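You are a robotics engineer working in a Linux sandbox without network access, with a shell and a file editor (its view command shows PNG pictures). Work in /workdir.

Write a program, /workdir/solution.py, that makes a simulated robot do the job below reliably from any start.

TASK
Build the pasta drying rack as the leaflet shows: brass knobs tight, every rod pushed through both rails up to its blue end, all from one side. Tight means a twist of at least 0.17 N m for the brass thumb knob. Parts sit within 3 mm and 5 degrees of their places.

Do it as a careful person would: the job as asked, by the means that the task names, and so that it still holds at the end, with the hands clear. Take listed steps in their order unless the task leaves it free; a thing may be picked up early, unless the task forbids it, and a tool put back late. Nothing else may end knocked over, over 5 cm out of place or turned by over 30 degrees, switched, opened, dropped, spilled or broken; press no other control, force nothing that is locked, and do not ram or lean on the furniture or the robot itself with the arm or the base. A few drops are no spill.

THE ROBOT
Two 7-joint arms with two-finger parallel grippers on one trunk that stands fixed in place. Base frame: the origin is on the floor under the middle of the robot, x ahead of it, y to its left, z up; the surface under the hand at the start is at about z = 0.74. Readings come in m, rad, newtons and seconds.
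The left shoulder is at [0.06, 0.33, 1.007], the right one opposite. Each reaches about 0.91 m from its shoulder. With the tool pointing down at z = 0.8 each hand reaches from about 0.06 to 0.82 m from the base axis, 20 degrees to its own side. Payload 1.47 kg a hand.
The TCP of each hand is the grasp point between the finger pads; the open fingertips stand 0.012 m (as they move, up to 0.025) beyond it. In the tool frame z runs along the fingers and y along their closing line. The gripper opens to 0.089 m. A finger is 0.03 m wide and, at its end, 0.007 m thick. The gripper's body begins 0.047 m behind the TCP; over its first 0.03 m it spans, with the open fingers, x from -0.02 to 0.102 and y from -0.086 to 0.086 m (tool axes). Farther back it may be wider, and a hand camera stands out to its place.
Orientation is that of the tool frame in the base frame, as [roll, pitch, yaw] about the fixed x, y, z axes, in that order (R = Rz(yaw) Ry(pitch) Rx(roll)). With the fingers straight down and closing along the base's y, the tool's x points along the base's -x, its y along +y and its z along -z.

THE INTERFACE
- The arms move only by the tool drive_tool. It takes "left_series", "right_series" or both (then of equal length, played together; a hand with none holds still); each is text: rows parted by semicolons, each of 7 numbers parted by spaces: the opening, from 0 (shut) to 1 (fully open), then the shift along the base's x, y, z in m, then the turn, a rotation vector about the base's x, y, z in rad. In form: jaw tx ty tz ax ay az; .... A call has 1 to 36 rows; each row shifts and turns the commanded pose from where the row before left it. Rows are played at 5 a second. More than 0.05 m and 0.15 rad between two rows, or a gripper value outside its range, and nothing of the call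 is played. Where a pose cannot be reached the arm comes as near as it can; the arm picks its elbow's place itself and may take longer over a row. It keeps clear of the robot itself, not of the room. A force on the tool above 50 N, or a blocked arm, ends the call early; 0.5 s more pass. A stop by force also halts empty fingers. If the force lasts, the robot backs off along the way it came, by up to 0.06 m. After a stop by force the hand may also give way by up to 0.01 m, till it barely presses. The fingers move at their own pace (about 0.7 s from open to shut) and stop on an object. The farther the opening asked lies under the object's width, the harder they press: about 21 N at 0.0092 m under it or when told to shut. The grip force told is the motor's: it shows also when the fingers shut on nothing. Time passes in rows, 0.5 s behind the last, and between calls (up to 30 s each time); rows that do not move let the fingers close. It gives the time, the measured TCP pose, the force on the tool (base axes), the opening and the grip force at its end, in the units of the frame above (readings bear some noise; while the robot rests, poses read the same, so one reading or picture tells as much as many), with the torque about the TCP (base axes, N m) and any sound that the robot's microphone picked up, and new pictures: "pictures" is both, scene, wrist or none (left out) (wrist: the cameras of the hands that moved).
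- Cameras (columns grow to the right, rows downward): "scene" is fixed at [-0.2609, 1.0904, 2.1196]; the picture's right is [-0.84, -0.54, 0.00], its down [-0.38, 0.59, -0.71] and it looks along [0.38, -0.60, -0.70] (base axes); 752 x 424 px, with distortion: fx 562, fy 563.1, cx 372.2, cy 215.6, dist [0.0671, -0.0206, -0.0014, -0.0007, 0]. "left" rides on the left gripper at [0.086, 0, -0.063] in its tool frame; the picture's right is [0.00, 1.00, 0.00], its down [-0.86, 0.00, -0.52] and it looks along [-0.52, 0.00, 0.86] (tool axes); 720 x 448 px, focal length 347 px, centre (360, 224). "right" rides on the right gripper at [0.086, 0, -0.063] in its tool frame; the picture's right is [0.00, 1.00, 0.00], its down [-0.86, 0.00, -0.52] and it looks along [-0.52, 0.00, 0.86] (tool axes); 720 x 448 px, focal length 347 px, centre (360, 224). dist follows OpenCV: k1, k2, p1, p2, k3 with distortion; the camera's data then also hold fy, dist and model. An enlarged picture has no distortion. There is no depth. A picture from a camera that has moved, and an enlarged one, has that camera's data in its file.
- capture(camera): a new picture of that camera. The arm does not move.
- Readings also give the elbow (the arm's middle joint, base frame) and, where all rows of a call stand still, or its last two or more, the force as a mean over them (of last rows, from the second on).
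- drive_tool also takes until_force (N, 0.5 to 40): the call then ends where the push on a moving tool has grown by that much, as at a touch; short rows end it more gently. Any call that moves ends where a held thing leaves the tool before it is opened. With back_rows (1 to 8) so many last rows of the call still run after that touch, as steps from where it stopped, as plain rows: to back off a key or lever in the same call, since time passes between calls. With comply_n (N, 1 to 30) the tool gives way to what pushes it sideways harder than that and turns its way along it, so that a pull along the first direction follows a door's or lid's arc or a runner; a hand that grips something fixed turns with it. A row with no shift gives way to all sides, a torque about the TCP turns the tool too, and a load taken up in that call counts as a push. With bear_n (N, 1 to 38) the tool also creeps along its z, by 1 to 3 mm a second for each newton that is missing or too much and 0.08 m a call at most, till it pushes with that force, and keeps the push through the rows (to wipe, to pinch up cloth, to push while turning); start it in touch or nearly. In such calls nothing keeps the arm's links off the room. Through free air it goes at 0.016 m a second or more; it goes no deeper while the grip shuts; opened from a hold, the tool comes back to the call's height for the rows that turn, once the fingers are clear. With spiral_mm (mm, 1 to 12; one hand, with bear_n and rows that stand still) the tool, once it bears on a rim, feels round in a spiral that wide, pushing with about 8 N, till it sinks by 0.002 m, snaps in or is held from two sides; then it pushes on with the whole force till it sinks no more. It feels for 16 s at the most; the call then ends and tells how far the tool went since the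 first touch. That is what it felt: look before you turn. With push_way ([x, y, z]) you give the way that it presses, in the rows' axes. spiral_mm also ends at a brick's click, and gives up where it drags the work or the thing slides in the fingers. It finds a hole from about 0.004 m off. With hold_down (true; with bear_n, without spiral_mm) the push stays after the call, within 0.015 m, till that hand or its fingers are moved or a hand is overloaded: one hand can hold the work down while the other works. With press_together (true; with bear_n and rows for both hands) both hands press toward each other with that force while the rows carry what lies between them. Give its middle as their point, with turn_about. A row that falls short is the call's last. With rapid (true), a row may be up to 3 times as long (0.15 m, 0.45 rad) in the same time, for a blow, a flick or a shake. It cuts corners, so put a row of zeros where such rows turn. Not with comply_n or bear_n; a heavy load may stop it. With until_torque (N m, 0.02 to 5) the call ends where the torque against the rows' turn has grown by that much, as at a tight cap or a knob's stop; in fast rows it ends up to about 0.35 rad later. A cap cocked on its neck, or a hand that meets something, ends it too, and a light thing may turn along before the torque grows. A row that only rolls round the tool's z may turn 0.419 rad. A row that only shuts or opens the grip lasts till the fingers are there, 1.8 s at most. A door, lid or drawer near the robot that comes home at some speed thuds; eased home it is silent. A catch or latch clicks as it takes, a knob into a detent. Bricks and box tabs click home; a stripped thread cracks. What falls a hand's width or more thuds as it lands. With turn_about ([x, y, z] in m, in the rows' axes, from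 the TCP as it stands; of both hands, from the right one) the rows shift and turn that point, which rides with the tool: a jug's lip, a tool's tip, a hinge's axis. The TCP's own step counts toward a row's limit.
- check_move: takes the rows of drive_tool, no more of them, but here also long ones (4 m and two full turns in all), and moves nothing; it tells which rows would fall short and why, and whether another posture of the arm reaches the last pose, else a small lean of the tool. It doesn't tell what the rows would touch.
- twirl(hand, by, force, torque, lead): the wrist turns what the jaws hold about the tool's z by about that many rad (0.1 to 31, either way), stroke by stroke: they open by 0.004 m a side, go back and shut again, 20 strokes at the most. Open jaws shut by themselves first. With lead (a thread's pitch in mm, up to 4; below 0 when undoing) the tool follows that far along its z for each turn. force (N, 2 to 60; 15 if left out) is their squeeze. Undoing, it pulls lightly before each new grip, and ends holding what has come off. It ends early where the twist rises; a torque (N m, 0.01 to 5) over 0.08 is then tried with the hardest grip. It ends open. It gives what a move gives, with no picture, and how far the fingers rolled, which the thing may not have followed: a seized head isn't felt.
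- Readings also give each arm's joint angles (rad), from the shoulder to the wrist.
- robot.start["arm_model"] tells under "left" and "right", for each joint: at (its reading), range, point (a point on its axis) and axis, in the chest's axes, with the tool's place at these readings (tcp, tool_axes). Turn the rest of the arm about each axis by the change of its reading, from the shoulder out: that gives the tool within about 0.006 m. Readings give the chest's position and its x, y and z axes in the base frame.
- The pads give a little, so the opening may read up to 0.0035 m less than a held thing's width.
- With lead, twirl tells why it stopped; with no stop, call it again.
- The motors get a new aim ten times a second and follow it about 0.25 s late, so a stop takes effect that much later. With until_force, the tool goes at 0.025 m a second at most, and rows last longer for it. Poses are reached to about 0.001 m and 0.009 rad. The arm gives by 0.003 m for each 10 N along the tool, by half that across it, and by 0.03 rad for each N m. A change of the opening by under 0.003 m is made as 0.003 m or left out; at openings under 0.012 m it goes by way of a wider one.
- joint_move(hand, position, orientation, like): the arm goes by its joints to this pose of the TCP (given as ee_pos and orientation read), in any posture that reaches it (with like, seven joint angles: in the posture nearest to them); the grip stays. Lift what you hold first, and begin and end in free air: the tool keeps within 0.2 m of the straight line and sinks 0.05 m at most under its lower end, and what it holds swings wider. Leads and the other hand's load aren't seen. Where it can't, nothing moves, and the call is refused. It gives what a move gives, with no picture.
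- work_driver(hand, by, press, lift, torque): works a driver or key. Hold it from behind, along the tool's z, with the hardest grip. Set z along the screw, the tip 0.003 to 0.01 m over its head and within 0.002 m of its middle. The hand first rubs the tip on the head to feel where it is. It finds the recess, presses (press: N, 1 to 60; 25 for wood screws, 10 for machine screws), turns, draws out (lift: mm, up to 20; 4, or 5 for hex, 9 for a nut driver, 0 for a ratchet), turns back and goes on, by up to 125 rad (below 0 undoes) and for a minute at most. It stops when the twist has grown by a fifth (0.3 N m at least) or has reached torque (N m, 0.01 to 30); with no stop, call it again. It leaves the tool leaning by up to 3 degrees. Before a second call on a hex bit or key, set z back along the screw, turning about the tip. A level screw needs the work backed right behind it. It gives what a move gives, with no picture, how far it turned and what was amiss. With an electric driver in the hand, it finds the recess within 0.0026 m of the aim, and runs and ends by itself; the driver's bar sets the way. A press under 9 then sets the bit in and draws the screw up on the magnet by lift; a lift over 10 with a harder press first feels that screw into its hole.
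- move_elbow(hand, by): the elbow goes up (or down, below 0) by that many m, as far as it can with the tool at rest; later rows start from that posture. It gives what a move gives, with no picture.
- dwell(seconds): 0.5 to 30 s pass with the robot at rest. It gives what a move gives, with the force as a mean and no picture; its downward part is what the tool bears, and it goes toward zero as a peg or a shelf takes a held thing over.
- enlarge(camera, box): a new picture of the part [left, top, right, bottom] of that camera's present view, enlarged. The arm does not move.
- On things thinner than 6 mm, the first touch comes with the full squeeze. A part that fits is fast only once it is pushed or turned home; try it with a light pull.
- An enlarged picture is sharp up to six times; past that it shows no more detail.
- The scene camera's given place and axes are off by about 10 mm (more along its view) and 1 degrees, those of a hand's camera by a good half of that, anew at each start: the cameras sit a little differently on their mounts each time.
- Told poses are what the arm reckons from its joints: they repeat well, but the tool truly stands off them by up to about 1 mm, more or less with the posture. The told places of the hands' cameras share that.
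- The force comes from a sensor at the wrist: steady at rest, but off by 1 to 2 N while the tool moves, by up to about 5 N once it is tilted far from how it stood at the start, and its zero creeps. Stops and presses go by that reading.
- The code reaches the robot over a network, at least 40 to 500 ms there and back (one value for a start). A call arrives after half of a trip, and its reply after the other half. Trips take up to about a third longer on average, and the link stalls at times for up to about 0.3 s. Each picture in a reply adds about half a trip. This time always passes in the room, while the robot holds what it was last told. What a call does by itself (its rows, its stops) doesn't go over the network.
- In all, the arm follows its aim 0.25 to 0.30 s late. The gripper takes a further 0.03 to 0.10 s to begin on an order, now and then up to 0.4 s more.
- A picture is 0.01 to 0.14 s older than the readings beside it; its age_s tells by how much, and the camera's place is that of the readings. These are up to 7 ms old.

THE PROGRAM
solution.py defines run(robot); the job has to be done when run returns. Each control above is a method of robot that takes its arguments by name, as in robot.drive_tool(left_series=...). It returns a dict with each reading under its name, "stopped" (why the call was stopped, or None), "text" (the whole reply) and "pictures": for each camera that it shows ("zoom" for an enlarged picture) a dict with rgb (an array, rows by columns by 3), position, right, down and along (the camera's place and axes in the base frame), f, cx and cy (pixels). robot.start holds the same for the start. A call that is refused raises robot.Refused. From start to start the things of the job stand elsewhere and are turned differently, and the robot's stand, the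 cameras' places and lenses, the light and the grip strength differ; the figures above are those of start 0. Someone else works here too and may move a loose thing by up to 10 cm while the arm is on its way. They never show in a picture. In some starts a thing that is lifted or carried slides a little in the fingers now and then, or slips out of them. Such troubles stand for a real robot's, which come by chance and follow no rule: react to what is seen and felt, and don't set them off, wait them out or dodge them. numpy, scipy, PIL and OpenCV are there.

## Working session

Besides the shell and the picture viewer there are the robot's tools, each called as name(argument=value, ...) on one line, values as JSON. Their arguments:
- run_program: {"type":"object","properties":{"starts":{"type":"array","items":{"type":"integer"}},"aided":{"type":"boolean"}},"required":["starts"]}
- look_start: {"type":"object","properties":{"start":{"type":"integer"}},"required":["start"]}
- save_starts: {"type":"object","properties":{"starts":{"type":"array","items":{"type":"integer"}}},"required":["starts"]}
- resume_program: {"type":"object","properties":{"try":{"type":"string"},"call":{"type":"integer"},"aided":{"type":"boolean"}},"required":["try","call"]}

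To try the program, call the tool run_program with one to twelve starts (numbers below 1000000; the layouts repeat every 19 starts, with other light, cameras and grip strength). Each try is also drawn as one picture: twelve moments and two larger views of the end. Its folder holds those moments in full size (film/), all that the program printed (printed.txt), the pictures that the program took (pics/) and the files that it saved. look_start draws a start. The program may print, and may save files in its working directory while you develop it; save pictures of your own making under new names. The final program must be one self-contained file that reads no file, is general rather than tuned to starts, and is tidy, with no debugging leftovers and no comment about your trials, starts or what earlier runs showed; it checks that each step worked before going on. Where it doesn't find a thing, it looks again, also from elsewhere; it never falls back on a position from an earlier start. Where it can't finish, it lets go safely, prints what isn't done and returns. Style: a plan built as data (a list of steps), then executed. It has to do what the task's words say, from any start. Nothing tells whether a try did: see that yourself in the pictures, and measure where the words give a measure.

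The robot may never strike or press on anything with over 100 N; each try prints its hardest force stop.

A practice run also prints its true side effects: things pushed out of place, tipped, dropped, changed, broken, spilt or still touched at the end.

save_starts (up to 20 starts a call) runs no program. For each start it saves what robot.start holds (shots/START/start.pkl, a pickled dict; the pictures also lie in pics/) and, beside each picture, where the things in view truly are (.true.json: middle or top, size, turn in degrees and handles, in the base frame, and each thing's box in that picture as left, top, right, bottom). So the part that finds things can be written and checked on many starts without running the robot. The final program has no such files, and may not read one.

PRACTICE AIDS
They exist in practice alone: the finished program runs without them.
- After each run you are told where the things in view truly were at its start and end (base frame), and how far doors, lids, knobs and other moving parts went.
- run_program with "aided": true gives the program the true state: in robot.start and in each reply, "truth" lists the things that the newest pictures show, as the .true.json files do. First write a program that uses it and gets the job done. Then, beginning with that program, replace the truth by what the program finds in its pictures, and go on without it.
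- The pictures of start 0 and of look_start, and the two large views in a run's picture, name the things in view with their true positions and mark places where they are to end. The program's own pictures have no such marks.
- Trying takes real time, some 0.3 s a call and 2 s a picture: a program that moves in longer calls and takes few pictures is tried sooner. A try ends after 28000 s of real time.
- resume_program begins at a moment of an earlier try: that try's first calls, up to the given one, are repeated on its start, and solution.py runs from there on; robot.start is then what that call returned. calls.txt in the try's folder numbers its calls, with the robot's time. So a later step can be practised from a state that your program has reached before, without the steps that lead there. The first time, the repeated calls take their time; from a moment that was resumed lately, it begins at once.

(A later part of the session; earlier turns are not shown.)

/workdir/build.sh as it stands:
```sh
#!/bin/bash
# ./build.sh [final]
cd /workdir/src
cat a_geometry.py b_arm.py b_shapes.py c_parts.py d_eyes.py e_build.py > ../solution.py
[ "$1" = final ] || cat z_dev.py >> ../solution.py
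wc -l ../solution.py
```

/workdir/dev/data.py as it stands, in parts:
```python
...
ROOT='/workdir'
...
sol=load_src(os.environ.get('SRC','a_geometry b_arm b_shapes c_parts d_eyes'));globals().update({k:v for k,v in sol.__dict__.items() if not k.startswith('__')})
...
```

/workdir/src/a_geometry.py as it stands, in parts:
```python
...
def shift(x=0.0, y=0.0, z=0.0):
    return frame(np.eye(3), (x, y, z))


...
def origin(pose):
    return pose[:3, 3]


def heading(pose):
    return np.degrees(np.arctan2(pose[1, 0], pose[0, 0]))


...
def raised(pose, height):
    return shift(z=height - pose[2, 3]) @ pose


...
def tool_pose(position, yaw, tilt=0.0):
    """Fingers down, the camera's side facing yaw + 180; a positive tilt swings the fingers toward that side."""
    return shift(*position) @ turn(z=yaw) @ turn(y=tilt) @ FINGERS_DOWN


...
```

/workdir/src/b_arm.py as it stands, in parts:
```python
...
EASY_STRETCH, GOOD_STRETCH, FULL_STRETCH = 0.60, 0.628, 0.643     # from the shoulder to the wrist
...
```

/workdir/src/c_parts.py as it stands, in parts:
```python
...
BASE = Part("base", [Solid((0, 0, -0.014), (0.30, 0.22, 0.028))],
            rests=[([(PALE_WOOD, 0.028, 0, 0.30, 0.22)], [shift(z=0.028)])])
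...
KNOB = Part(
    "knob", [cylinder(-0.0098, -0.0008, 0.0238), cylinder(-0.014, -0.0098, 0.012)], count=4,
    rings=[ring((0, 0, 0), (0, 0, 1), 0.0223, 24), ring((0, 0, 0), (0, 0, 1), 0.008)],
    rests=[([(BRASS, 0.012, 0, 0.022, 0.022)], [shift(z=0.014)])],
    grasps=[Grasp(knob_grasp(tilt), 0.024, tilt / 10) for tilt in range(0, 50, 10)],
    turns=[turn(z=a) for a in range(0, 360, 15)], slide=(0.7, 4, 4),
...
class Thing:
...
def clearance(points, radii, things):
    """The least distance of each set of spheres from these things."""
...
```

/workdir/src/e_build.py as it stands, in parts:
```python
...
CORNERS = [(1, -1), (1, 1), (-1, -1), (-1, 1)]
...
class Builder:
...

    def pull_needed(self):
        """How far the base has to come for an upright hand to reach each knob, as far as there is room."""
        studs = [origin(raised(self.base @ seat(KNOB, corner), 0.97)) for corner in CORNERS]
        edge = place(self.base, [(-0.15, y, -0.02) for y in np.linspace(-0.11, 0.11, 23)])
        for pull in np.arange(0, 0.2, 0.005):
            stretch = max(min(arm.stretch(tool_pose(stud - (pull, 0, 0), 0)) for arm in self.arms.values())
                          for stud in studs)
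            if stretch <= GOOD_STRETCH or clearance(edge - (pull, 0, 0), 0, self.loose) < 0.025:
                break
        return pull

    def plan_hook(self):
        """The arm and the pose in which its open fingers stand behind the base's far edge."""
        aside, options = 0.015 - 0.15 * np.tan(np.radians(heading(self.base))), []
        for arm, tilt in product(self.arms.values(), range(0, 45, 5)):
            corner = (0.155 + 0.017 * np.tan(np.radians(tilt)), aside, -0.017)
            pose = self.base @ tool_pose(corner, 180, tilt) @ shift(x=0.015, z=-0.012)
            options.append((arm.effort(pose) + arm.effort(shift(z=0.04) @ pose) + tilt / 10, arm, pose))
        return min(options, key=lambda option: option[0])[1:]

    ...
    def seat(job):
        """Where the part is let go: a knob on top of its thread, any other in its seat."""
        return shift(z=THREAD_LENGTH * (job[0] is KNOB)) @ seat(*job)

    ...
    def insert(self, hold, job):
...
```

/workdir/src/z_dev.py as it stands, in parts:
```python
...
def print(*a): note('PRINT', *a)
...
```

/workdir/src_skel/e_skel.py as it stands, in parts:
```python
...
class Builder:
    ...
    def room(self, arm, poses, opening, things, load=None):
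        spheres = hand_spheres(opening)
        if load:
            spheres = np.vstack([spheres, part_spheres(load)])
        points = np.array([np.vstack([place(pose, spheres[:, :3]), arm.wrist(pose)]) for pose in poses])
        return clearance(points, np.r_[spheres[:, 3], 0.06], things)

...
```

```bash
cd /workdir; cat /tmp/b.txt | grep -v STRETCH; grep -c STRETCH /tmp/b.txt; python3 dev/fake.py 'find|PRINT' 10 4 9 | cut -c1-250; python3 -c "
import json
for i in (10,):
  for t in json.load(open(f'shots/{i}/pics/000_scene.true.json'))['things']:
    if 'base' in t['name'] or 'rail' in t['name']: print(t)"
```

```text
##### 10
   pull 0.0
   hold left [0.424 0.274 0.749] cost 3.0 lean [-21. -21.] roll -37 0
PRINT The rack is built.
END t 791.8 calls 394
##### 11
   pull 0.085
   pull 0.0
PRINT Trouble in mount: no knob lies within reach
PRINT The rack is built.
END t 844.2 calls 423
##### 12
   pull 0.045
   pull 0.0
PRINT Trouble in mount: no knob lies within reach
PRINT The rack is built.
END t 836.2 calls 421
##### 13
   pull 0.07
   pull 0.0
PRINT The rack is built.
END t 802.2 calls 401
##### 14
   pull 0.1
   pull 0.0
PRINT The rack is built.
END t 809.4 calls 401
##### 15
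   pull 0.07
   pull 0.0
   hold left [0.806 0.497 0.749] cost 4.0 lean [-20. -35.] roll -43 -30
   hold left [0.826 0.457 0.749] cost 3.0 lean [ -0. -30.] roll -9 -6
PRINT The rack is built.
END t 819.0 calls 402
##### 16
   pull 0.0
PRINT The rack is built.
END t 790.4 calls 394
##### 17
   pull 0.0
PRINT The rack is built.
END t 792.6 calls 394
##### 18
   pull 0.0
PRINT The rack is built.
END t 788.4 calls 394
204
##### 10
=== find_base  t 8.2 call 4
   find rod 7 of 7 0s [[0.444, -0.332, 0.759], [0.486, -0.332, 0.759], [0.526, -0.332, 0.759], [0.57, -0.332, 0.759], [0.61, -0.332, 0.759], [0.654, -0.332, 0.759], [0.696, -0.332, 0.759]]
   find leg 4 of 4 0s [[0.508, 0.345, 0.826], [0.568, 0.345, 0.826], [0.628, 0.345, 0.826], [0.688, 0.345, 0.826]]
   find rail 2 of 2 0s [[0.589, 0.141, 0.753], [0.627, 0.226, 0.753]]
   find knob 4 of 4 0s [[0.424, 0.274, 0.749], [0.463, 0.418, 0.749], [0.404, 0.314, 0.749], [0.443, 0.458, 0.749]]
PRINT The rack is built.
##### 4
=== find_base  t 8.0 call 4
   find rod 7 of 7 0s [[0.444, -0.282, 0.759], [0.486, -0.282, 0.759], [0.526, -0.282, 0.759], [0.57, -0.282, 0.759], [0.61, -0.282, 0.759], [0.654, -0.282, 0.759], [0.696, -0.282, 0.759]]
   find leg 4 of 4 0s [[0.508, 0.395, 0.826], [0.568, 0.395, 0.826], [0.628, 0.395, 0.826], [0.688, 0.395, 0.826]]
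   find rail 2 of 2 0s [[0.563, 0.187, 0.753], [0.649, 0.273, 0.753]]
   find knob 4 of 4 0s [[0.542, 0.34, 0.749], [0.534, 0.502, 0.749], [0.522, 0.38, 0.749], [0.514, 0.542, 0.749]]
PRINT Trouble in mount: no knob lies within reach
   find rod 7 of 7 0s [[0.444, -0.282, 0.759], [0.486, -0.282, 0.759], [0.526, -0.282, 0.759], [0.57, -0.282, 0.759], [0.61, -0.282, 0.759], [0.654, -0.282, 0.759], [0.696, -0.282, 0.759]]
   find leg 0 of 0 0s []
   find rail 0 of 0 0s []
   find knob 1 of 1 0s [[0.669, -0.076, 0.934]]
PRINT The rack is built.
##### 9
=== find_base  t 8.0 call 4
   find rod 7 of 7 0s [[0.394, -0.332, 0.759], [0.436, -0.332, 0.759], [0.476, -0.332, 0.759], [0.52, -0.332, 0.759], [0.56, -0.332, 0.759], [0.604, -0.332, 0.759], [0.646, -0.332, 0.759]]
   find leg 4 of 4 0s [[0.458, 0.345, 0.826], [0.518, 0.345, 0.826], [0.578, 0.345, 0.826], [0.638, 0.345, 0.826]]
   find rail 2 of 2 0s [[0.592, 0.138, 0.753], [0.56, 0.213, 0.753]]
   find knob 4 of 4 0s [[0.347, 0.427, 0.749], [0.487, 0.286, 0.749], [0.327, 0.467, 0.749], [0.467, 0.326, 0.749]]
PRINT Trouble in mount: no knob lies within reach
   find rod 7 of 7 0s [[0.394, -0.332, 0.759], [0.436, -0.332, 0.759], [0.476, -0.332, 0.759], [0.52, -0.332, 0.759], [0.56, -0.332, 0.759], [0.604, -0.332, 0.759], [0.646, -0.332, 0.759]]
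   find leg 0 of 0 0s []
   find rail 0 of 0 0s []
   find knob 1 of 1 0s [[0.429, -0.169, 0.934]]
PRINT The rack is built.
{'name': 'pasta rack base', 'centre': [0.574, -0.033, 0.754], 'size': [0.22, 0.3, 0.028], 'yaw': -96.0, 'tilt': 0, 'foot_top_z': [0.74, 0.768], 'box': [304, 151, 439, 277]}
{'name': 'rack rail', 'centre': [0.589, 0.141, 0.753], 'size': [0.018, 0.286, 0.026], 'yaw': -82.0, 'tilt': 0, 'foot_top_z': [0.74, 0.766], 'box': [279, 230, 317, 258]}
{'name': 'rack rail', 'centre': [0.627, 0.226, 0.753], 'size': [0.018, 0.286, 0.026], 'yaw': -82.0, 'tilt': 0, 'foot_top_z': [0.74, 0.766], 'box': [248, 246, 317, 286]}
```

```bash
cd /workdir; python3 - <<'EOF'
p='/workdir/src/e_build.py';s=open(p).read()
def cut(a,b,new):
    global s
    i=s.index(a);j=s.index(b,i);s=s[:i]+new+s[j:]
cut("    def pull_needed","    def plan_hook",'''    def pull_needed(self):
        """How far the base has to come for an upright hand to reach each knob, as far as there is room."""
        studs = [origin(raised(self.base @ seat(KNOB, corner), 0.97)) for corner in CORNERS]
        spheres, rooms = np.vstack([(0, 0, 0, 0), *map(part_spheres, self.loose)]), []
        for pull in np.arange(0, 0.2, 0.005):
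            stretch = max(min(arm.stretch(tool_pose(stud - (pull, 0, 0), 0)) for arm in self.arms.values())
                          for stud in studs)
            rooms.append(clearance(spheres[:, :3], spheres[:, 3], [Thing(BASE, shift(x=-pull) @ self.base)]))
            if stretch <= GOOD_STRETCH or rooms[-1] < min(0.025, rooms[0] - 0.004):
                break
        return pull

''')
open(p,'w').write(s)
EOF
./build.sh; cat > /tmp/p.py <<'EOF'
import sys;sys.path.insert(0,'/workdir/dev')
from data import *
exec(open(ROOT+'/src/e_build.py').read(),sol.__dict__)
for i in range(19):
    th={}
    for c in('scene','left','right'):
        for t in json.load(open(f'{ROOT}/shots/{i}/pics/000_{c}.true.json'))['things']: th[t['name'],tuple(t['centre'])]=t
    T=[x for x in map(truth_thing,th.values()) if x]
    r=types.SimpleNamespace(start=pickle.load(open(f'{ROOT}/shots/{i}/start.pkl','rb')))
    b=sol.Builder(r);b.base=[t for t in T if t.part is BASE][0].pose;b.loose=[t for t in T if t.part is not BASE]
    p=b.pull_needed();B=shift(x=-p)@b.base
    st=max(min(a.stretch(tool_pose(origin(raised(B@seat(KNOB,c),.97)),0)) for a in b.arms.values()) for c in sol.CORNERS)
    sp=np.vstack(list(map(part_spheres,b.loose)))
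    print(i,origin(b.base)[:2],round(heading(B)),round(p,3),round(st,3),[round(float(clearance(sp[:,:3],sp[:,3],[Thing(BASE,x)])),3) for x in(b.base,B)])
EOF
python3 /tmp/p.py
```

```text
1264 ../solution.py
0 [ 0.504 -0.007] -14 0.0 0.615 [0.028, 0.028]
1 [ 0.437 -0.077] 6 0.0 0.55 [0.025, 0.025]
2 [ 0.532 -0.046] 7 0.0 0.611 [0.05, 0.05]
3 [0.569 0.012] -2 0.01 0.633 [0.02, 0.012]
4 [0.599 0.02 ] -5 0.05 0.627 [0.035, 0.037]
5 [ 0.508 -0.057] -3 0.0 0.618 [0.051, 0.051]
6 [0.496 0.035] 7 0.0 0.607 [0.034, 0.034]
7 [0.534 0.036] -5 0.0 0.614 [0.024, 0.024]
8 [ 0.627 -0.106] -7 0.105 0.627 [0.041, 0.039]
9 [ 0.531 -0.054] 15 0.0 0.618 [0.028, 0.028]
10 [ 0.574 -0.033] -6 0.05 0.628 [0.023, 0.028]
11 [ 0.604 -0.03 ] -7 0.085 0.624 [0.016, 0.016]
12 [0.568 0.008] -13 0.045 0.624 [0.04, 0.041]
13 [0.611 0.009] -5 0.07 0.624 [0.051, 0.053]
14 [0.631 0.036] 1 0.1 0.624 [0.046, 0.048]
15 [0.611 0.089] -11 0.04 0.653 [0.032, 0.025]
16 [ 0.435 -0.025] -3 0.0 0.544 [0.033, 0.033]
17 [0.538 0.011] 2 0.0 0.623 [0.018, 0.018]
18 [ 0.486 -0.044] 8 0.0 0.57 [0.047, 0.047]
```

```bash
cd /workdir; python3 - <<'EOF'
p='/workdir/src/e_build.py';s=open(p).read()
s=s.replace('''            if stretch <= GOOD_STRETCH or rooms[-1] < min(0.025, rooms[0] - 0.004):
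                break''','''            crowded = rooms[-1] < min(0.02, rooms[0] - 0.002)
            if stretch <= (FULL_STRETCH - 0.004 if crowded else GOOD_STRETCH):
                break''').replace("to reach each knob, as far as there is room.","to reach each knob; less if parts lie in its way.")
open(p,'w').write(s)
EOF
./build.sh; python3 /tmp/p.py | egrep '^(3|10|11|15) '
```

```text
1265 ../solution.py
3 [0.569 0.012] -2 0.005 0.637 [0.02, 0.017]
10 [ 0.574 -0.033] -6 0.05 0.628 [0.023, 0.028]
11 [ 0.604 -0.03 ] -7 0.085 0.624 [0.016, 0.016]
15 [0.611 0.089] -11 0.07 0.628 [0.032, 0.027]
```

run_program(starts=[21,29,34], aided=true)

```text
start 21: the program ran to its end; ended at 1191 s after 569 calls; force stops 0; side effects: none; picture: runs/014_start21/film.png
truly, at the start (base frame, m): pasta rack base middle [0.532, -0.046, 0.754], turned -83.0 degrees; rack leg middle [0.508, 0.345, 0.836], turned -90.0 degrees; rack leg middle [0.568, 0.345, 0.836], turned -90.0 degrees; rack leg middle [0.628, 0.345, 0.836], turned -90.0 degrees; rack leg middle [0.688, 0.345, 0.836], turned -90.0 degrees; rack rail middle [0.593, 0.136, 0.753], turned -81.0 degrees; rack rail middle [0.539, 0.213, 0.753], turned -95.0 degrees; drying rod middle [0.444, -0.337, 0.759], turned 180.0 degrees; drying rod middle [0.486, -0.337, 0.759], turned 180.0 degrees; drying rod middle [0.526, -0.337, 0.759], turned 0.0 degrees; drying rod middle [0.57, -0.337, 0.759], turned 180.0 degrees; drying rod middle [0.61, -0.337, 0.759], turned 0.0 degrees; drying rod middle [0.654, -0.337, 0.759], turned 180.0 degrees; drying rod middle [0.696, -0.337, 0.759], turned 180.0 degrees; brass thumb knob middle [0.431, 0.319, 0.747], turned -153.0 degrees; brass thumb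 knob middle [0.806, 0.309, 0.747], turned -89.0 degrees
truly, at the end (base frame, m): pasta rack base middle [0.523, 0.133, 0.754], turned -23.0 degrees; rack leg middle [0.534, 0.234, 0.858], turned -36.0 degrees; rack leg middle [0.555, -0.022, 0.841], turned -113.0 degrees; rack leg middle [0.494, 0.284, 0.84], turned -23.0 degrees; rack leg middle [0.396, 0.048, 0.84], turned -113.0 degrees; rack rail middle [0.445, 0.166, 0.906], turned -23.0 degrees; rack rail middle [0.551, 0.102, 0.915], turned 3.0 degrees; drying rod middle [0.444, -0.337, 0.759], turned 180.0 degrees; drying rod middle [0.486, -0.337, 0.759], turned 180.0 degrees; drying rod middle [0.526, -0.337, 0.759], turned 0.0 degrees; drying rod middle [0.57, -0.337, 0.759], turned 180.0 degrees; drying rod middle [0.61, -0.337, 0.759], turned 0.0 degrees; drying rod middle [0.654, -0.337, 0.759], turned 180.0 degrees; drying rod middle [0.696, -0.337, 0.759], turned 180.0 degrees; brass thumb knob middle [0.551, 0.227, 0.948], turned 179.0 degrees; brass thumb knob middle [0.806, 0.309, 0.747], turned -89.0 degrees

start 29: the program ran to its end; ended at 578 s after 270 calls; force stops 0; side effects: none; picture: runs/014_start29/film.png
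truly, at the start (base frame, m): pasta rack base middle [0.574, -0.033, 0.754], turned -96.0 degrees; rack leg middle [0.508, 0.345, 0.836], turned -90.0 degrees; rack leg middle [0.568, 0.345, 0.836], turned -90.0 degrees; rack leg middle [0.628, 0.345, 0.836], turned -90.0 degrees; rack leg middle [0.688, 0.345, 0.836], turned -90.0 degrees; rack rail middle [0.589, 0.141, 0.753], turned -82.0 degrees; rack rail middle [0.627, 0.226, 0.753], turned -82.0 degrees; drying rod middle [0.444, -0.337, 0.759], turned 180.0 degrees; drying rod middle [0.486, -0.337, 0.759], turned 180.0 degrees; drying rod middle [0.526, -0.337, 0.759], turned 0.0 degrees; drying rod middle [0.57, -0.337, 0.759], turned 180.0 degrees; drying rod middle [0.61, -0.337, 0.759], turned 0.0 degrees; drying rod middle [0.654, -0.337, 0.759], turned 180.0 degrees; drying rod middle [0.696, -0.337, 0.759], turned 180.0 degrees; brass thumb knob middle [0.424, 0.274, 0.747], turned 82.0 degrees; brass thumb knob middle [0.463, 0.418, 0.747], turned 147.0 degrees
truly, at the end (base frame, m): pasta rack base middle [0.474, -0.047, 0.754], turned -104.0 degrees; rack leg middle [0.591, -0.086, 0.857], turned -112.0 degrees; rack leg middle [0.618, 0.006, 0.84], turned -104.0 degrees; rack leg middle [0.329, -0.103, 0.84], turned 166.0 degrees; rack leg middle [0.369, 0.066, 0.84], turned -104.0 degrees; rack rail middle [0.457, -0.102, 0.915], turned -88.0 degrees; rack rail middle [0.493, 0.036, 0.906], turned -104.0 degrees; drying rod middle [0.444, -0.337, 0.759], turned 180.0 degrees; drying rod middle [0.486, -0.337, 0.759], turned 180.0 degrees; drying rod middle [0.526, -0.337, 0.759], turned 0.0 degrees; drying rod middle [0.569, -0.341, 0.759], turned -179.0 degrees; drying rod middle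 [0.61, -0.337, 0.759], turned 0.0 degrees; drying rod middle [0.654, -0.337, 0.759], turned 180.0 degrees; drying rod middle [0.696, -0.337, 0.759], turned 180.0 degrees; brass thumb knob middle [0.582, -0.102, 0.947], turned 9.0 degrees; brass thumb knob middle [0.463, 0.418, 0.747], turned 147.0 degrees

start 34: the program ran to its end; ended at 1870 s after 786 calls; force stops 0; side effects: none; picture: runs/014_start34/film.png
truly, at the start (base frame, m): pasta rack base middle [0.611, 0.089, 0.754], turned -101.0 degrees; rack leg middle [0.508, 0.495, 0.836], turned -90.0 degrees; rack leg middle [0.568, 0.495, 0.836], turned -90.0 degrees; rack leg middle [0.628, 0.495, 0.836], turned -90.0 degrees; rack leg middle [0.688, 0.495, 0.836], turned -90.0 degrees; rack rail middle [0.579, 0.285, 0.753], turned -95.0 degrees; rack rail middle [0.582, 0.368, 0.753], turned -99.0 degrees; drying rod middle [0.444, -0.187, 0.759], turned 180.0 degrees; drying rod middle [0.486, -0.187, 0.759], turned 180.0 degrees; drying rod middle [0.526, -0.187, 0.759], turned 0.0 degrees; drying rod middle [0.57, -0.187, 0.759], turned 180.0 degrees; drying rod middle [0.61, -0.187, 0.759], turned 0.0 degrees; drying rod middle [0.654, -0.187, 0.759], turned 180.0 degrees; drying rod middle [0.696, -0.187, 0.759], turned 180.0 degrees; brass thumb knob middle [0.393, 0.355, 0.747], turned 34.0 degrees; brass thumb knob middle [0.826, 0.457, 0.747], turned 70.0 degrees
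truly, at the end (base frame, m): pasta rack base middle [0.527, 0.095, 0.754], turned -98.0 degrees; rack leg middle [0.641, -0.007, 0.84], turned -100.0 degrees; rack leg middle [0.666, 0.161, 0.84], turned -100.0 degrees; rack leg middle [0.413, 0.198, 0.84], turned -101.0 degrees; rack rail middle [0.514, 0.012, 0.906], turned -98.0 degrees; rack rail middle [0.539, 0.179, 0.906], turned -98.0 degrees; drying rod middle [0.622, 0.083, 0.905], turned 171.0 degrees; drying rod middle [0.591, 0.09, 0.905], turned 171.0 degrees; drying rod middle [0.559, 0.094, 0.905], turned -9.0 degrees; drying rod middle [0.527, 0.098, 0.905], turned -9.0 degrees; drying rod middle [0.495, 0.104, 0.905], turned -9.0 degrees; drying rod middle [0.464, 0.108, 0.905], turned 171.0 degrees; drying rod middle [0.432, 0.113, 0.905], turned 172.0 degrees; brass thumb knob middle [0.641, -0.007, 0.926], turned -24.0 degrees; brass thumb knob middle [0.413, 0.198, 0.926], turned 12.0 degrees; brass thumb knob middle [0.666, 0.161, 0.926], turned 129.0 degrees
```

```bash
cd /workdir; cut -c1-200 runs/014_start29/out.txt | grep -v TRUTH | head -150
```

```text
=== get_ready  t 0 call 0
=== find_base  t 8.8 call 4
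=== calibrate left t 8.8 call 4
   cal left 0.95 [ -3.5  -8.  -10.1  -0.4   0.3  -0.2] [-0.2 -1.7  0.8] tilt 0
=== calibrate right t 30.0 call 14
   cal right 0.97 [ 3.7 -6.1  3.  -0.3  0.3  0.5] [ 0.5  0.3 -0.3] tilt 0
=== survey  t 55.3 call 25
   c27 track_rack base 0.99 [ 0.1 -0.2  0.5  0.  -0.   0. ] true [ 0.4  0.6 -0.5] tilt 0
   find rod 7 of 7 10s [[0.61, -0.334, 0.757], [0.654, -0.334, 0.757], [0.57, -0.333, 0.759], [0.696, -0.334, 0.758], [0.485, -0.332, 0.758], [0.443, -0.332, 0.759], [0.526, -0.333, 0.758]]
   find leg 4 of 4 12s [[0.508, 0.346, 0.826], [0.688, 0.346, 0.826], [0.569, 0.345, 0.824], [0.626, 0.349, 0.827]]
   find rail 2 of 2 7s [[0.628, 0.227, 0.753], [0.589, 0.143, 0.752]]
   find knob 4 of 4 3s [[0.463, 0.419, 0.748], [0.619, 0.417, 0.749], [0.576, 0.442, 0.749], [0.424, 0.275, 0.75]]
=== draw_in  t 90.6 call 42
   pull 0.05
   c45 track_rack base 0.99 [-0.9  1.  -0.  -0.  -0.  -0. ] true [ 1.3 -0.4  0. ] tilt 0
   c50 track_rack base 0.99 [ 9.2 -0.2  0.4  0.  -0.   0.2] true [ 0.1  0.8 -0.4] tilt 0
   pull 0.01
   c52 track_rack base 0.99 [-1.   0.5  0.1 -0.   0.1 -0. ] true [ 1.   0.3 -0.1] tilt 0
   c57 track_rack base 0.98 [ 1.7 -0.4  0.4  0.  -0.1 -0.3] true [ 0.3  0.7 -0.4] tilt 0
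   pull 0.0
=== mount leg (1, -1) t 153.7 call 57
   hold left [0.508 0.346 0.826] cost 2.0 lean [  1. -30.] roll 0 32
   c60 inspect leg 0.77 [ 0.1 -0.3 -0.2 -0.   0.1 -1.6] true [-0.2 -1.3  1. ] tilt 0
   c66 line_up leg 0.87 [ 1.9 -0.1 -3.8  0.1  0.5 -0. ] true [ 0.5 -1.4  4. ] tilt 0
   c66 track_rack base 0.83 [-0.8  2.6 -0.9 -0.  -0.   0.1] true [ 1.1 -1.9  0.9] tilt 0
   push home [-0.2 -0.2 -3.1  0.   0.1 -0.2] free
   c72 track_rack base 0.97 [ 1.8 -0.  -1.3 -0.1 -0.   0.1] true [-0.6 -1.9  1.3] tilt 0
   c72 measure leg 0.81 [-0.3 -0.2  0.7  0.3  0.3 -0.2] true [-0.4 -2.2  3.5] tilt 0
=== mount leg (1, 1) t 180.6 call 72
   hold left [0.569 0.345 0.824] cost 0.7 lean [  0. -10.] roll 0 20
   c74 inspect leg 0.79 [ 2.1 -1.3 -0.4 -0.  -0.  -0.2] true [ 1.2 -1.5  2.9] tilt 0
   c80 line_up leg 0.83 [ -0.5  -0.  -31.    0.2   0.5   0.3] true [ 1.2 -2.   3.4] tilt 0
   c80 track_rack base 0.84 [-1.  -0.4 -0.2  0.4  0.   0. ] true [ 0.4 -1.6  0.2] tilt 0
   c83 line_up leg 0.86 [-0.6  0.   0.4 -0.  -0.7  0.1] true [ 0.9 -1.2  3.4] tilt 1
   c83 track_rack base 0.83 [ 0.4 -0.1 -0.8  0.1  0.  -0. ] true [ 0.  -1.4  0.8] tilt 0
   push home [-0.6 -0.5 -2.3 -0.4 -0.1 -0.2] free
   c89 track_rack base 0.84 [ 0.2 -0.1 -0.5  0.2  0.1  0. ] true [-0.2 -1.4  0.5] tilt 0
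   c89 measure leg 0.91 [-1.1  0.6  1.  -0.2  0.4 -0.1] true [ 1.  -2.   1.8] tilt 0
=== mount leg (-1, -1) t 211.3 call 89
   hold left [0.626 0.349 0.827] cost 0.0 lean [ 0. -0.] roll -2 -43
   c91 inspect leg 0.84 [-0.7  2.9 -2.3 -0.  -0.1  0.3] true [ 1.1 -1.4  1.6] tilt 0
   c97 line_up leg 0.87 [-0.7 -0.2  1.1  0.3  0.   0.1] true [-1.2 -1.9  0.4] tilt 0
   c97 track_rack base 0.86 [ 0.4  0.2 -0.4  0.   0.   0. ] true [-0.5 -1.5  0.4] tilt 0
   push home [ 0.2 -0.6  0.1  0.3 -0.4 -0.1] touch
   c103 track_rack base 0.82 [-0.3 -0.1 -1.   0.1 -0.   0. ] true [-0.2 -1.4  1. ] tilt 0
   c103 measure leg 0.84 [ 0.1  0.5 -0.5  0.3  0.   0.1] true [-0.4 -2.7  1.5] tilt 0
=== mount leg (-1, 1) t 237.9 call 103
   hold left [0.688 0.346 0.826] cost 0.0 lean [-0. -0.] roll -2 31
   c105 inspect leg 0.83 [ 0.6 -0.5 -0.9 -0.2 -0.1  1.3] true [ 0.4 -1.5  1.5] tilt 0
   c111 line_up leg 0.91 [-0.2 -0.1  1.6  0.1  0.  -0.1] true [-0.6 -1.5  0.5] tilt 0
   c111 track_rack base 0.78 [ 0.1 -0.3 -0.7  0.2  0.1 -0.2] true [-0.3 -1.1  0.7] tilt 0
   push home [ 0.1 -0.1  0.1 -0.   0.1  0.2] touch
   c117 track_rack base 0.79 [ 0.   0.3 -0.1  0.3 -0.2  0. ] true [-0.3 -1.4  0.1] tilt 0
   c117 measure leg 0.87 [-0.3  0.6 -1.  -0.1  0.3  0.1] true [ 0.8 -1.6  0.8] tilt 0
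=== mount rail -1 t 263.9 call 117
   hold left [0.589 0.143 0.752] cost 0.0 lean [ 0. -0.] roll 28 38
   c119 inspect rail 0.88 [-0.4 -0.2 -0.3 -0.   0.  -0. ] true [-0.6 -1.9  0.8] tilt 0
   c121 inspect rail 0.89 [ 0.3 -0.2 -0.1 -0.  -0.2 -0.1] true [-0.3 -2.   0.9] tilt 0
   c127 line_up rail 0.96 [-0.  -0.  -0.4  0.   0.3  0.2] true [-0.5 -1.5  1.7] tilt 0
   c127 track_rack base 0.89 [-0.8  0.8 -0.9 -0.2 -0.  -0. ] true [ 0.5 -2.1  0.9] tilt 0
   push home [-0.2  0.  -0.5 -0.2  0.1  0.1] touch
   c133 track_rack base 0.64 LOW [-0.6  0.3 -1.2 -0.3 -0.1  0. ] true [ 1.1 -2.4  1.2] tilt 0
   c133 measure rail 0.94 [-0.  -0.8 -0.2  0.1  0.3  0.1] true [ 0.3 -1.9  1.4] tilt 0
=== mount rail 1 t 294.8 call 133
   hold left [0.628 0.227 0.753] cost 0.0 lean [-0. -0.] roll 18 24
   c135 inspect rail 0.87 [ 0.4 -0.6 -1.1  0.  -0.2  0.1] true [-0.5 -1.5  0.6] tilt 0
   c137 inspect rail 0.92 [ 0.1 -0.1  0.2  0.   0.1  0. ] true [-0.4 -1.6  0.4] tilt 0
   c143 line_up rail 0.93 [-0.   0.1 -0.7 -0.   2.7  0.5] true [-1.  -1.4  0.8] tilt 0
   c143 track_rack base 0.81 [-0.2 -1.5 -1.4  0.1 -0.1  0.1] true [ 1.3 -1.   1.4] tilt 0
   push MISSED [-0.1 -0.9 24.5 -0.   0.7 -0. ] touch
   c149 line_up rail 0.98 [-0.  -0.1  0.9 -0.   4.6 -0.5] true [-1.5 -0.9  0.3] tilt 4
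   c149 track_rack base 0.80 [-0.2  0.1 -1.2  0.  -0.3  0.2] true [ 1.4 -1.1  1.2] tilt 0
   push MISSED [-0.6  0.5 37.8  0.   0.1 -0.3] touch
   c155 line_up rail 0.98 [-0.   0.   0.  -0.  -0.6  0.1] true [-2.3 -1.2  0.3] tilt 0
   c155 track_rack base 0.78 [ 0.5  0.1 -1.1  0.  -0.1 -0.2] true [ 0.9 -1.1  1.1] tilt 0
   push home [-0.6  0.   0.7  0.1 -0.2  0. ] touch
   c161 track_rack base 0.63 LOW [ 0.8  0.6 -0.9 -0.  -0.  -0. ] true [ 0.1 -1.7  0.9] tilt 0
   c161 measure rail 0.96 [ 0.1 -0.5 -1.   0.1  0.3 -0. ] true [ 0.4 -1.8  1.3] tilt 0
=== mount knob (1, -1) t 339.2 call 161
   hold left [0.424 0.275 0.75 ] cost 2.0 lean [ -0. -20.] roll 8 2
   c163 inspect knob 0.71 [-0.2 -0.  -0.5  0.   0.   0.3] true [ 0.1 -1.5 -0.7] tilt 0
   c169 line_up knob 0.88 [-0.6 -0.2  0.7  0.  -0.4 -0. ] true [-0.6 -0.9 -1.3] tilt 0
   c169 track_rack base 0.83 [-0.   1.5 -1.9 -0.2 -0.2 -0.5] true [ 0.2 -3.2  1.9] tilt 0
   c169 sight_seat leg 0.91 [ 0.4 -0.2 -0.2  0.   0.  -0. ] true 
   push MISSED [-0.3  0.   7.6 -0.4 -0.1 -0.1] touch
   c175 line_up knob 0.87 [-0.1  0.   0.3  0.   0.3 -0. ] true [-1.6 -1.6 -1.6] tilt 1
   c175 track_rack base 0.83 [ 0.5 -0.4 -2.  -0.2 -0.2  0.1] true [-0.4 -2.8  2. ] tilt 0
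   c175 sight_seat leg 0.92 [ 0.4 -0.3 -0.1  0.   0.  -0.1] true 
   push MISSED [-0.9  0.3  2.8  0.1 -0.   0.3] touch
   c181 line_up knob 0.91 [ 0.2 -0.1  0.1 -0.   1.1 -0. ] true [-1.1 -0.7 -1.3] tilt 1
   c181 track_rack base 0.75 [-0.8  0.6 -2.1 -0.3 -0.1 -0.2] true [ 0.4 -3.4  2.1] tilt 0
   c181 sight_seat leg 0.49 LOW [ 0.  -0.1 -0.   0.   0.   0. ] true 
   push MISSED [-0.6 -0.   2.6  0.1  0.3  0.3] touch
   c187 line_up knob 0.91 [ 0.3  0.  -0.2 -0.   0.7  0. ] true [-1.  -1.  -1.6] tilt 1
   c187 track_rack base 0.72 [-0.5  1.7 -3.1 -0.5 -0.1 -0.4] true [ 0.9 -5.   3.1] tilt 0
   c187 sight_seat leg 0.48 LOW [-0.  -0.1 -0.   0.   0.   0. ] true 
   push MISSED [-1.   0.2 19.   0.1  0.3  0.2] touch
   c193 line_up knob 0.92 [-0.2  0.1  2.  -0.1 -0.5  0. ] true [-1.3 -0.7 -1.1] tilt 0
   c193 track_rack base 0.59 LOW [ 0.9 -2.2 -2.  -0.3 -0.1  0.5] true [-0.  -2.9  2. ] tilt 0
   c193 sight_seat leg 0.21 LOW [-3.7  1.   0.2  0.   0.   0. ] true 
   push MISSED [-0.4  0.  19.9 -0.   0.3 -0.3] touch
   c199 line_up knob 0.91 [-0.1 -0.   0.5 -0.1  0.  -0. ] true [-1.  -1.4 -0.9] tilt 0
   c199 track_rack base 0.69 [-1.1  3.4 -3.5 -0.6 -0.1 -0.7] true [ 1.1 -6.2  3.5] tilt 0
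   c199 sight_seat leg 0.47 LOW [-0.1  0.  -0.   0.   0.   0. ] true 
   push MISSED [-1.1 -0.3 21.3 -0.2  0.4 -0.1] touch
   c205 line_up knob 0.91 [-0.1  0.   0.2 -0.1 -0.6  0. ] true [-1.1 -0.4 -1.3] tilt 1
   c205 track_rack base 0.53 LOW [-1.1  4.5 -0.4  0.  -0.  -0.3] true [  2.2 -10.9   0.4] tilt 0
     call 206 t 399.4  ['heard: thud', 'stopped in row 6 (left hand): the held thing left the tool; the commanded pose is now the measured one']
   c210 track_rack base 0.16 LOW [-3.7  1.7 -0.   0.  -0.1 -1.3] true [-44.1 -23.1   0. ] tilt 0
   c212 track_rack base 0.20 LOW [-5.  -7.8  2.  -0.1  0.1 -4. ] true [-42.8 -13.5  -2. ] tilt 0
   c212 track_rack base 0.38 LOW [ 1.8 12.6  0.4  0.3  0.5  1.5] true [-0.6 -1.7 -0.4] tilt 0
   c214 track_rack base 0.47 LOW [ 1.9 12.5  0.2  0.5  0.8  1.7] true [-0.7 -1.6 -0.2] tilt 0
   c214 track_rack base 0.20 LOW [  1.2 -14.8  -0.9   0.3  -0.1   0.2] true [ -6.2 -31.3   0.9] tilt 0
   c216 track_rack base 0.17 LOW [-7.9 -2.7 -2.1  0.  -0.1  0.9] true [  2.9 -43.3   2.1] tilt 0
   c216 track_rack base 0.32 LOW [ 2.5  3.5 -0.2  0.3  0.1  1.3] true [ 4.5 16.4  0.2] tilt 0
PRINT Trouble in mount: the rack is not to be seen
   c221 track_rack base 0.28 LOW [ 6.2 12.9  0.8 -0.1 -0.  -0.4] true [ 0.8  7.2 -0.8] tilt 0
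   c221 track_rack base 0.53 LOW [ 0.6 -1.8  0.8  0.2  0.4  1.3] true [ 0.5  0.7 -0.8] tilt 0
   c223 track_rack base 0.54 LOW [ 0.4 -1.   0.1  0.1 -0.1  1.1] true [ 0.6 -0.1 -0.1] tilt 0
   c223 track_rack base 0.21 LOW [ 4.3 -2.1 -0.2 -0.5  0.  -0.9] true [-12.3 -43.7   0.2] tilt 0
   c225 track_rack base 0.19 LOW [-7.9 -2.4  0.5  0.4 -0.5 -1.8] true [ -0.2 -43.7  -0.5] tilt 0
   c225 track_rack base 0.26 LOW [ 1.9 -2.1 -0.6  0.3  0.4  0.9] true [ 5.2 19.   0.6] tilt 0
PRINT Trouble in mount: the rack is not to be seen
   c229 track_rack base 0.30 LOW [ 4.8  9.6 -1.5 -0.1  0.4 -0.7] true [2.3 7.4 1.5] tilt 0
   c229 track_rack base 0.55 LOW [ 0.8 -1.6  1.3  0.3  0.5  1.4] true [ 0.4  0.5 -1.3] tilt 0
   find rod 7 of 7 13s [[0.61, -0.333, 0.759], [0.569, -0.337, 0.758], [0.696, -0.333, 0.758], [0.654, -0.333, 0.759], [0.526, -0.333, 0.758], [0.485, -0.332, 0.758], [0.7, -0.338, 0.746]]
   find leg 0 of 0 0s []
   find rail 0 of 0 0s []
   find knob 3 of 3 3s [[0.463, 0.419, 0.749], [0.577, 0.443, 0.749], [0.619, 0.418, 0.749]]
   hold left [ 0.58  -0.161  0.933] cost 2.0 lean [ -9. -17.] roll 15 15
   c246 track_rack base 0.57 LOW [ 0.6  2.7 -1.3  0.1 -0.   0. ] true [-0.4 -2.1  1.3] tilt 0
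   c246 sight_seat leg 0.25 LOW [-1.7  1.   0.   0.1  0.   0.1] true 
   c246 measure knob 0.11 LOW [ 0.  -0.  -2.6  0.  -0.  -0. ] true [ 3.2 55.9 19.1] tilt 12
   c246 measure knob 0.11 LOW [ 0.  -0.  -2.6  0.  -0.  -0. ] true [ 3.2 55.9 19.1] tilt 12
   c248 track_rack base 0.69 [-0.1 -0.5 -0.7  0.1 -0.1 -0.1] true [-0.3 -1.6  0.7] tilt 0
   c248 sight_seat leg 0.49 LOW [ 4.4  2.5  0.   0.  -0.   0.1] true 
   c248 measure knob 0.22 LOW [-0.3 -0.1  3.8 -0.  -0.  -0. ] true [ 4.  56.7 12.2] tilt 12
   c248 measure knob 0.22 LOW [-0.3 -0.1  3.8 -0.  -0.  -0. ] true [ 4.  56.7 12.2] tilt 12
   c250 track_rack base 0.60 LOW [ 0.4 -0.  -0.7  0.4  0.1  0.1] true [-0.7 -1.7  0.7] tilt 0
   c250 sight_seat leg 0.34 LOW [ 1.  -0.1 -0.3  0.1 -0.  -0.1] true 
   c250 measure knob 0.21 LOW [ 1.  -0.4  3.4  0.1 -0.  -0. ] true [ 1.7 57.9 13.4] tilt 12
   c250 measure knob 0.21 LOW [ 1.  -0.4  3.4  0.1 -0.  -0. ] true [ 1.7 57.9 13.4] tilt 12
PRINT Trouble in mount: the knob is not in its place
   c255 track_rack base 0.44 LOW [-1.4 -1.1  0.2  0.3  0.  -0.3] true [ 0.7 -0.6 -0.2] tilt 0
   c255 track_rack base 0.24 LOW [ 7.2 -2.4  0.   0.6  0.2  2.3] true [  2.8 -28.7  -0. ] tilt 0
   c257 track_rack base 0.18 LOW [-6.5 -5.4  0.5  0.2  0.1  3.6] true [ 16.5 -25.7  -0.5] tilt 0
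   c257 track_rack base 0.45 LOW [-0.   1.8  0.   0.1  0.   1.1] true [ 1.   0.2 -0. ] tilt 0
   c259 track_rack base 0.44 LOW [0.9 2.1 1.1 0.5 0.3 1.2] true [ 0.2 -0.2 -1.1] tilt 0
   c259 track_rack base 0.44 LOW [ 0.9 -0.9  1.2  0.5  0.3  1.2] true [ 0.1 -0.2 -1.2] tilt 0
PRINT Trouble in mount: the rack is not to be seen
```

```bash
cd /workdir; cut -c1-150 runs/014_start34/out.txt | grep -v TRUTH | awk '/mount knob \(1, -1\)/{f=1} f' | grep -v 'track_rack base 0.[7-9]' | head -135
```

```text
=== mount knob (1, -1) t 300.5 call 144
   hold left [0.392 0.353 0.75 ] cost 1.0 lean [  3. -10.] roll 11 7
   c146 inspect knob 0.75 [-1.3 -1.6  0.2 -0.  -0.   0.1] true [ 0.5 -0.1 -1.2] tilt 0
   c152 line_up knob 0.95 [ 0.2  0.4 -0.5  0.  -0.6  0. ] true [ 1.5  0.4 -1.1] tilt 0
   c152 sight_seat leg 0.89 [ 0.2  0.   0.  -0.   0.  -0. ] true 
   push home [-0.6 -0.3  1.2  0.2 -0.1 -0.2] touch
   c158 sight_seat leg 0.75 [-0.2  0.  -0.1 -0.   0.   0. ] true 
   c158 measure knob 0.84 [ 1.  -0.5  0.3  0.  -0.1 -0. ] true [ 1.   0.1 -0.9] tilt 0
=== tighten (1, -1) t 324.1 call 158
   c161 sight_seat leg 0.85 [-0.4  0.  -0.3 -0.  -0.   0.1] true 
   c161 measure knob 0.83 [-0.2 -0.   1.4 -0.1 -0.1 -0. ] true [ 0.  -0.6 -2.7] tilt 0
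     call 180 t 420.0 4.573 ['stopped: the twist at the wrist rose to the torque asked for']
   c182 sight_seat leg 0.74 [-0.6  0.9 -0.7  0.  -0.3  0.1] true 
   c182 measure knob 0.84 [ 1.  -0.5 -0.4  0.1 -0.1  0. ] true [-0.8 -0.3 -0.4] tilt 0
=== mount knob (1, 1) t 422.3 call 182
   hold left [0.514 0.565 0.749] cost 0.0 lean [ 0. -0.] roll 2 7
   c185 inspect knob 0.07 LOW [-5.3 -1.6 -0.5  0.   0.   0. ] true -
PRINT Trouble in mount: the knob is not where it was
   find rod 7 of 7 14s [[0.611, -0.182, 0.76], [0.698, -0.183, 0.757], [0.488, -0.184, 0.758], [0.571, -0.182, 0.758], [0.655, -0.182, 0.759], [0.527,
   find leg 0 of 0 0s []
   find rail 0 of 0 0s []
   find knob 3 of 3 3s [[0.713, 0.56, 0.749], [0.571, 0.573, 0.749], [0.823, 0.458, 0.749]]
   hold left [0.571 0.573 0.749] cost 0.0 lean [ 0. -0.] roll 4 7
   c207 inspect knob 0.87 [-0.8  0.7  0.2 -0.  -0.1 -0.1] true -
   c213 line_up knob 0.96 [ 0.6  0.3 -0.5  0.1 -1.1 -0. ] true -
   c213 sight_seat leg 0.85 [-1.1  0.1 -0.1 -0.   0.   0.1] true 
   push home [-0.2 -0.2  1.2  0.3  0.  -0.1] touch
   c219 sight_seat leg 0.80 [-0.   0.   0.  -0.  -0.1  0.1] true 
   c219 measure knob 0.83 [ 1.  -0.  -0.1  0.   0.1  0. ] true -
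=== tighten (1, 1) t 506.2 call 219
   c221 sight_seat leg 0.84 [ 0.1 -0.2 -0.6 -0.1 -0.1  0.1] true 
   c221 measure knob 0.83 [ 0.1  0.7  0.6 -0.   0.  -0. ] true -
     call 240 t 598.1 4.433 ['stopped: the twist at the wrist rose to the torque asked for']
   c242 sight_seat leg 0.83 [-0.1 -0.  -0.1  0.  -0.1 -0.1] true 
   c242 measure knob 0.87 [ 0.  -0.3  2.   0.1 -0.   0. ] true -
=== mount knob (-1, -1) t 600.2 call 242
   hold left [0.713 0.56  0.749] cost 1.0 lean [ 5. -9.] roll 11 20
   c244 inspect knob 0.82 [-0.7  0.1  0.9 -0.  -0.1 -0.1] true -
   c250 line_up knob 0.97 [ 0.3  0.4 -0.4 -0.  -1.3  0. ] true -
   c250 sight_seat leg 0.85 [ 1.2 -0.3 -0.1  0.  -0.  -0. ] true 
   push home [ 0.4 -0.1  1.6 -0.3 -0.  -0.2] touch
   c256 sight_seat leg 0.91 [-0.2 -0.2 -0.1  0.2  0.   0.1] true 
   c256 measure knob 0.85 [ 0.1  0.4  0.2  0.  -0.2 -0. ] true -
=== tighten (-1, -1) t 628.1 call 256
   c258 sight_seat leg 0.81 [ 0.1 -0.3 -0.  -0.   0.1  0.1] true 
   c258 measure knob 0.88 [ 0.1  1.2  0.6 -0.2  0.  -0. ] true -
     call 277 t 718.0 4.294 ['stopped: the twist at the wrist rose to the torque asked for']
   c279 sight_seat leg 0.72 [ 0.3 -0.1 -0.6  0.1 -0.   0.2] true 
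   c279 measure knob 0.83 [-0.2 -0.1  0.8 -0.1 -0.2 -0. ] true -
=== mount knob (-1, 1) t 720.1 call 279
   hold left [0.823 0.458 0.749] cost 3.0 lean [  8. -29.] roll 5 -2
   c281 inspect knob 0.79 [-1.5  0.9  1.1 -0.   0.  -0.3] true [ 1.  -0.4 -1.5] tilt 0
   c287 line_up knob 0.86 [-0.4  0.5  0.7 -0.   0.3 -0. ] true [ 0.9  0.5 -2.4] tilt 0
   c287 sight_seat leg 0.00 LOW [-0.  0. -0.  0.  0.  0.] true 
   push MISSED [-1.1 -0.6  2.8  0.   0.5 -0. ] touch
   c293 line_up knob 0.87 [ 0.1 -0.  -0.  -0.   0.7 -0. ] true [ 0.8  0.8 -2.1] tilt 0
   c293 sight_seat leg 0.00 LOW [ 0.  0.  0.  0.  0. -0.] true 
   push home [-0.6  0.3  2.4 -0.2  0.2 -0. ] touch
   c299 sight_seat leg 0.98 [ 0.  -0.1 -0.3 -0.   0.   0. ] true 
   c299 measure knob 0.83 [ 0.1  0.7  1.3 -0.  -0.2  0. ] true [ 1.4 -0.2 -3.5] tilt 0
   push MISSED [ 0.  -0.1  4.1  0.4 -0.4  0. ] touch
   c306 sight_seat leg 0.98 [ 0.  -0.  -0.3 -0.   0.  -0. ] true 
   c306 measure knob 0.82 [-0.2  0.4  0.5  0.  -0.1 -0. ] true [ 1.3 -0.1 -4. ] tilt 0
   push MISSED [-0.8  0.2  4.5 -0.1  0.2  0.2] touch
   c313 sight_seat leg 0.98 [ 0.   0.1 -0.3 -0.   0.  -0.1] true 
   c313 measure knob 0.80 [ 0.3 -0.  -0.1 -0.  -0.2 -0. ] true [ 1.9 -0.  -4. ] tilt 0
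   push MISSED [ 0.5 -0.1  4.4 -0.2  0.2 -0. ] touch
PRINT Trouble in mount: the knob does not go home
   find rod 7 of 7 20s [[0.571, -0.182, 0.759], [0.655, -0.182, 0.759], [0.697, -0.182, 0.759], [0.611, -0.182, 0.759], [0.527, -0.182, 0.759], [0.444
   find leg 0 of 0 0s []
   find rail 0 of 0 0s []
   find knob 0 of 0 0s []
   hold left [0.413 0.198 0.934] cost 0.0 lean [0. 0.] roll 12 12
   c340 sight_seat leg 0.96 [ 0.   0.1 -0.2  0.   0.  -0.1] true 
   c340 measure knob 0.86 [ 0.   0.1 -3.3 -0.  -0.   0. ] true [ 0.9 -0.1 -0.8] tilt 0
=== tighten (-1, 1) t 842.8 call 340
   c342 sight_seat leg 0.82 [ 0.1  0.3  0.1 -0.2  0.1 -0.2] true 
   c342 measure knob 0.91 [-1.2  0.8  1.4 -0.  -0.   0. ] true [ 0.9 -1.5 -1.2] tilt 0
     call 361 t 928.0 4.433 ['stopped: the twist at the wrist rose to the torque asked for']
   c363 sight_seat leg 0.80 [ 0.2  0.3 -0.4  0.1  0.  -0.1] true 
   c363 measure knob 0.85 [-0.6 -0.3  0.8  0.1 -0.2 -0. ] true [ 2.  -0.6 -0. ] tilt 0
=== mount rod 3 t 930.2 call 363
   hold right [ 0.444 -0.183  0.759] cost 0 lean [ 25. -14.] roll -89 -123
   c366 inspect rod 0.81 [-0.9  0.4  1.9  0.1  0.1 -0.1] true [ 0.3  2.3 -1.9] tilt 90
   c372 line_up rod 0.85 [ 0.1  0.1 -0.7  0.  -0.  -0.2] true [-0.   1.4 -1.2] tilt 90
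   c372 sight_seat rail 0.96 [ 0.6 -0.3  0.3 -0.   0.   0. ] true 
   push home [ 2.3 -0.2 -0.   0.1 -0.  -0.1] free
   c378 sight_seat rail 0.87 [ 1.9  0.6 -0.7 -0.1 -0.1  0. ] true 
   c378 measure rod 0.79 [-2.8 -0.   0.5 -0.  -0.3 -0.1] true [ 0.  -0.1 -2.5] tilt 90
=== mount rod 2 t 965.8 call 378
   hold right [ 0.486 -0.183  0.759] cost 0 lean [ 25. -14.] roll -89 -125
   c380 inspect rod 0.83 [-0.9  0.6  1.4  0.   0.2 -0. ] true [ 0.3  2.1 -1.6] tilt 90
   c386 line_up rod 0.88 [-0.   0.3 -0.4  0.   0.1 -0.1] true [ 0.5  1.8 -1.2] tilt 90
   c386 sight_seat rail 0.87 [ 0.8  0.1  0.5 -0.  -0.   0. ] true 
   push home [ 2.3 -0.4  0.  -0.3  0.1 -0.1] free
   c392 sight_seat rail 0.86 [ 0.8  1.  -0.3 -0.  -0.  -0. ] true 
   c392 measure rod 0.82 [-3.9 -0.9  0.7 -0.  -0.4  0.1] true [ 1.2  1.3 -3.2] tilt 90
=== mount rod 1 t 994.2 call 392
   hold right [ 0.527 -0.182  0.759] cost 0 lean [ 25. -14.] roll -89 -128
   c394 inspect rod 0.84 [-1.5  1.   1.6  0.   0.1 -0. ] true [ 0.3  2.5 -1.9] tilt 90
   c400 line_up rod 0.86 [-0.   0.3 -0.4  0.   0.4 -0.1] true [ 0.6  1.6 -1.9] tilt 90
   c400 sight_seat rail 0.96 [-0.3  0.6 -0.5 -0.   0.   0. ] true 
   push MISSED [-37.2  -1.   -0.    0.1   0.3  -0. ] touch
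   c406 line_up rod 0.86 [-0.3 -0.  -0.   0.1 -0.6 -0.3] true [ 1.2  2.5 -1.2] tilt 91
   c406 sight_seat rail 0.00 LOW [-0.  0. -0. -0.  0. -0.] true 
   push MISSED [-10.9  -0.    0.6   0.2  -0.1  -0.1] touch
   c412 line_up rod 0.85 [-0.1  0.1  0.2  0.  -0.6 -0.1] true [ 1.1  1.9 -1. ] tilt 90
   c412 sight_seat rail 0.88 [ 0.5 -0.   0.6 -0.  -0.   0. ] true 
   push MISSED [-29.2  -1.6   1.   -0.3   0.1   0.1] touch
   c418 line_up rod 0.85 [-0.2  0.1 -0.  -0.  -0.4 -1. ] true [ 0.8  2.7 -1.5] tilt 91
   c418 sight_seat rail 0.96 [ 0.8 -0.5  0.7  0.  -0.  -0. ] true 
   push MISSED [-40.8   0.2  -0.3  -0.2   0.1   0.2] touch
   c424 line_up rod 0.86 [-0.1 -0.1  0.1  0.  -0.1  0.9] true [ 0.3  2.  -2.1] tilt 90
   c424 sight_seat rail 0.82 [ 0.5  0.1  0.6  0.  -0.  -0. ] true 
   push MISSED [-39.4  -0.6  -0.9   0.2   0.    0.1] touch
   c430 line_up rod 0.88 [ 0.  -0.1  0.   0.   0.8  0.2] true [ 1.   2.2 -1.2] tilt 89
   c430 sight_seat rail 0.86 [ 0.8  0.1  0.7 -0.  -0.   0. ] true 
   push MISSED [-55.4  -0.2   0.4  -0.2  -0.1  -0.1] touch
   c436 line_up rod 0.89 [-0.   0.  -0.1  0.  -1.2  0.3] true [ 0.1  1.8 -1.7] tilt 91
   c436 sight_seat rail 0.92 [ 0.8 -0.3  0.6 -0.   0.   0. ] true 
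   push MISSED [-207.8    0.1   -0.1    0.1   -0.1   -0.1] touch
   c442 line_up rod 0.89 [ 0.  -0.  -0.1  0.  -0.4  0.2] true [ 0.2  2.3 -1.9] tilt 91
   c442 sight_seat rail 0.91 [ 1.  -0.5  0.7 -0.  -0.   0. ] true 
   push MISSED [-208.5   -0.5   -0.7    0.1    0.3    0.2] touch
PRINT Trouble in mount: the rod does not go in
   find rod 5 of 5 16s [[0.611, -0.182, 0.759], [0.697, -0.182, 0.759], [0.655, -0.182, 0.758], [0.571, -0.182, 0.76], [0.529, -0.184, 0.757]]
   find leg 0 of 0 0s []
   find rail 0 of 0 0s []
   find knob 0 of 0 0s []
   hold right [ 0.529 -0.184  0.757] cost 0 lean [ 26. -14.] roll -89 -127
   c469 inspect rod 0.81 [ 2.6  2.2  3.7 -0.   0.3 -0.5] true [ 0.7  1.3 -1.5] tilt 90
   c475 line_up rod 0.86 [-0.1  0.4 -0.1  0.1  0.6 -0.5] true [ 1.1  1.9 -1.1] tilt 90
   c475 sight_seat rail 0.93 [ 0.7 -0.3  0.6 -0.   0.   0. ] true 
   push home [ 2.3 -0.3  0.5 -0.2 -0.2 -0.4] free
   c481 sight_seat rail 0.89 [ 0.7  1.1 -0.3 -0.  -0.  -0.1] true 
```

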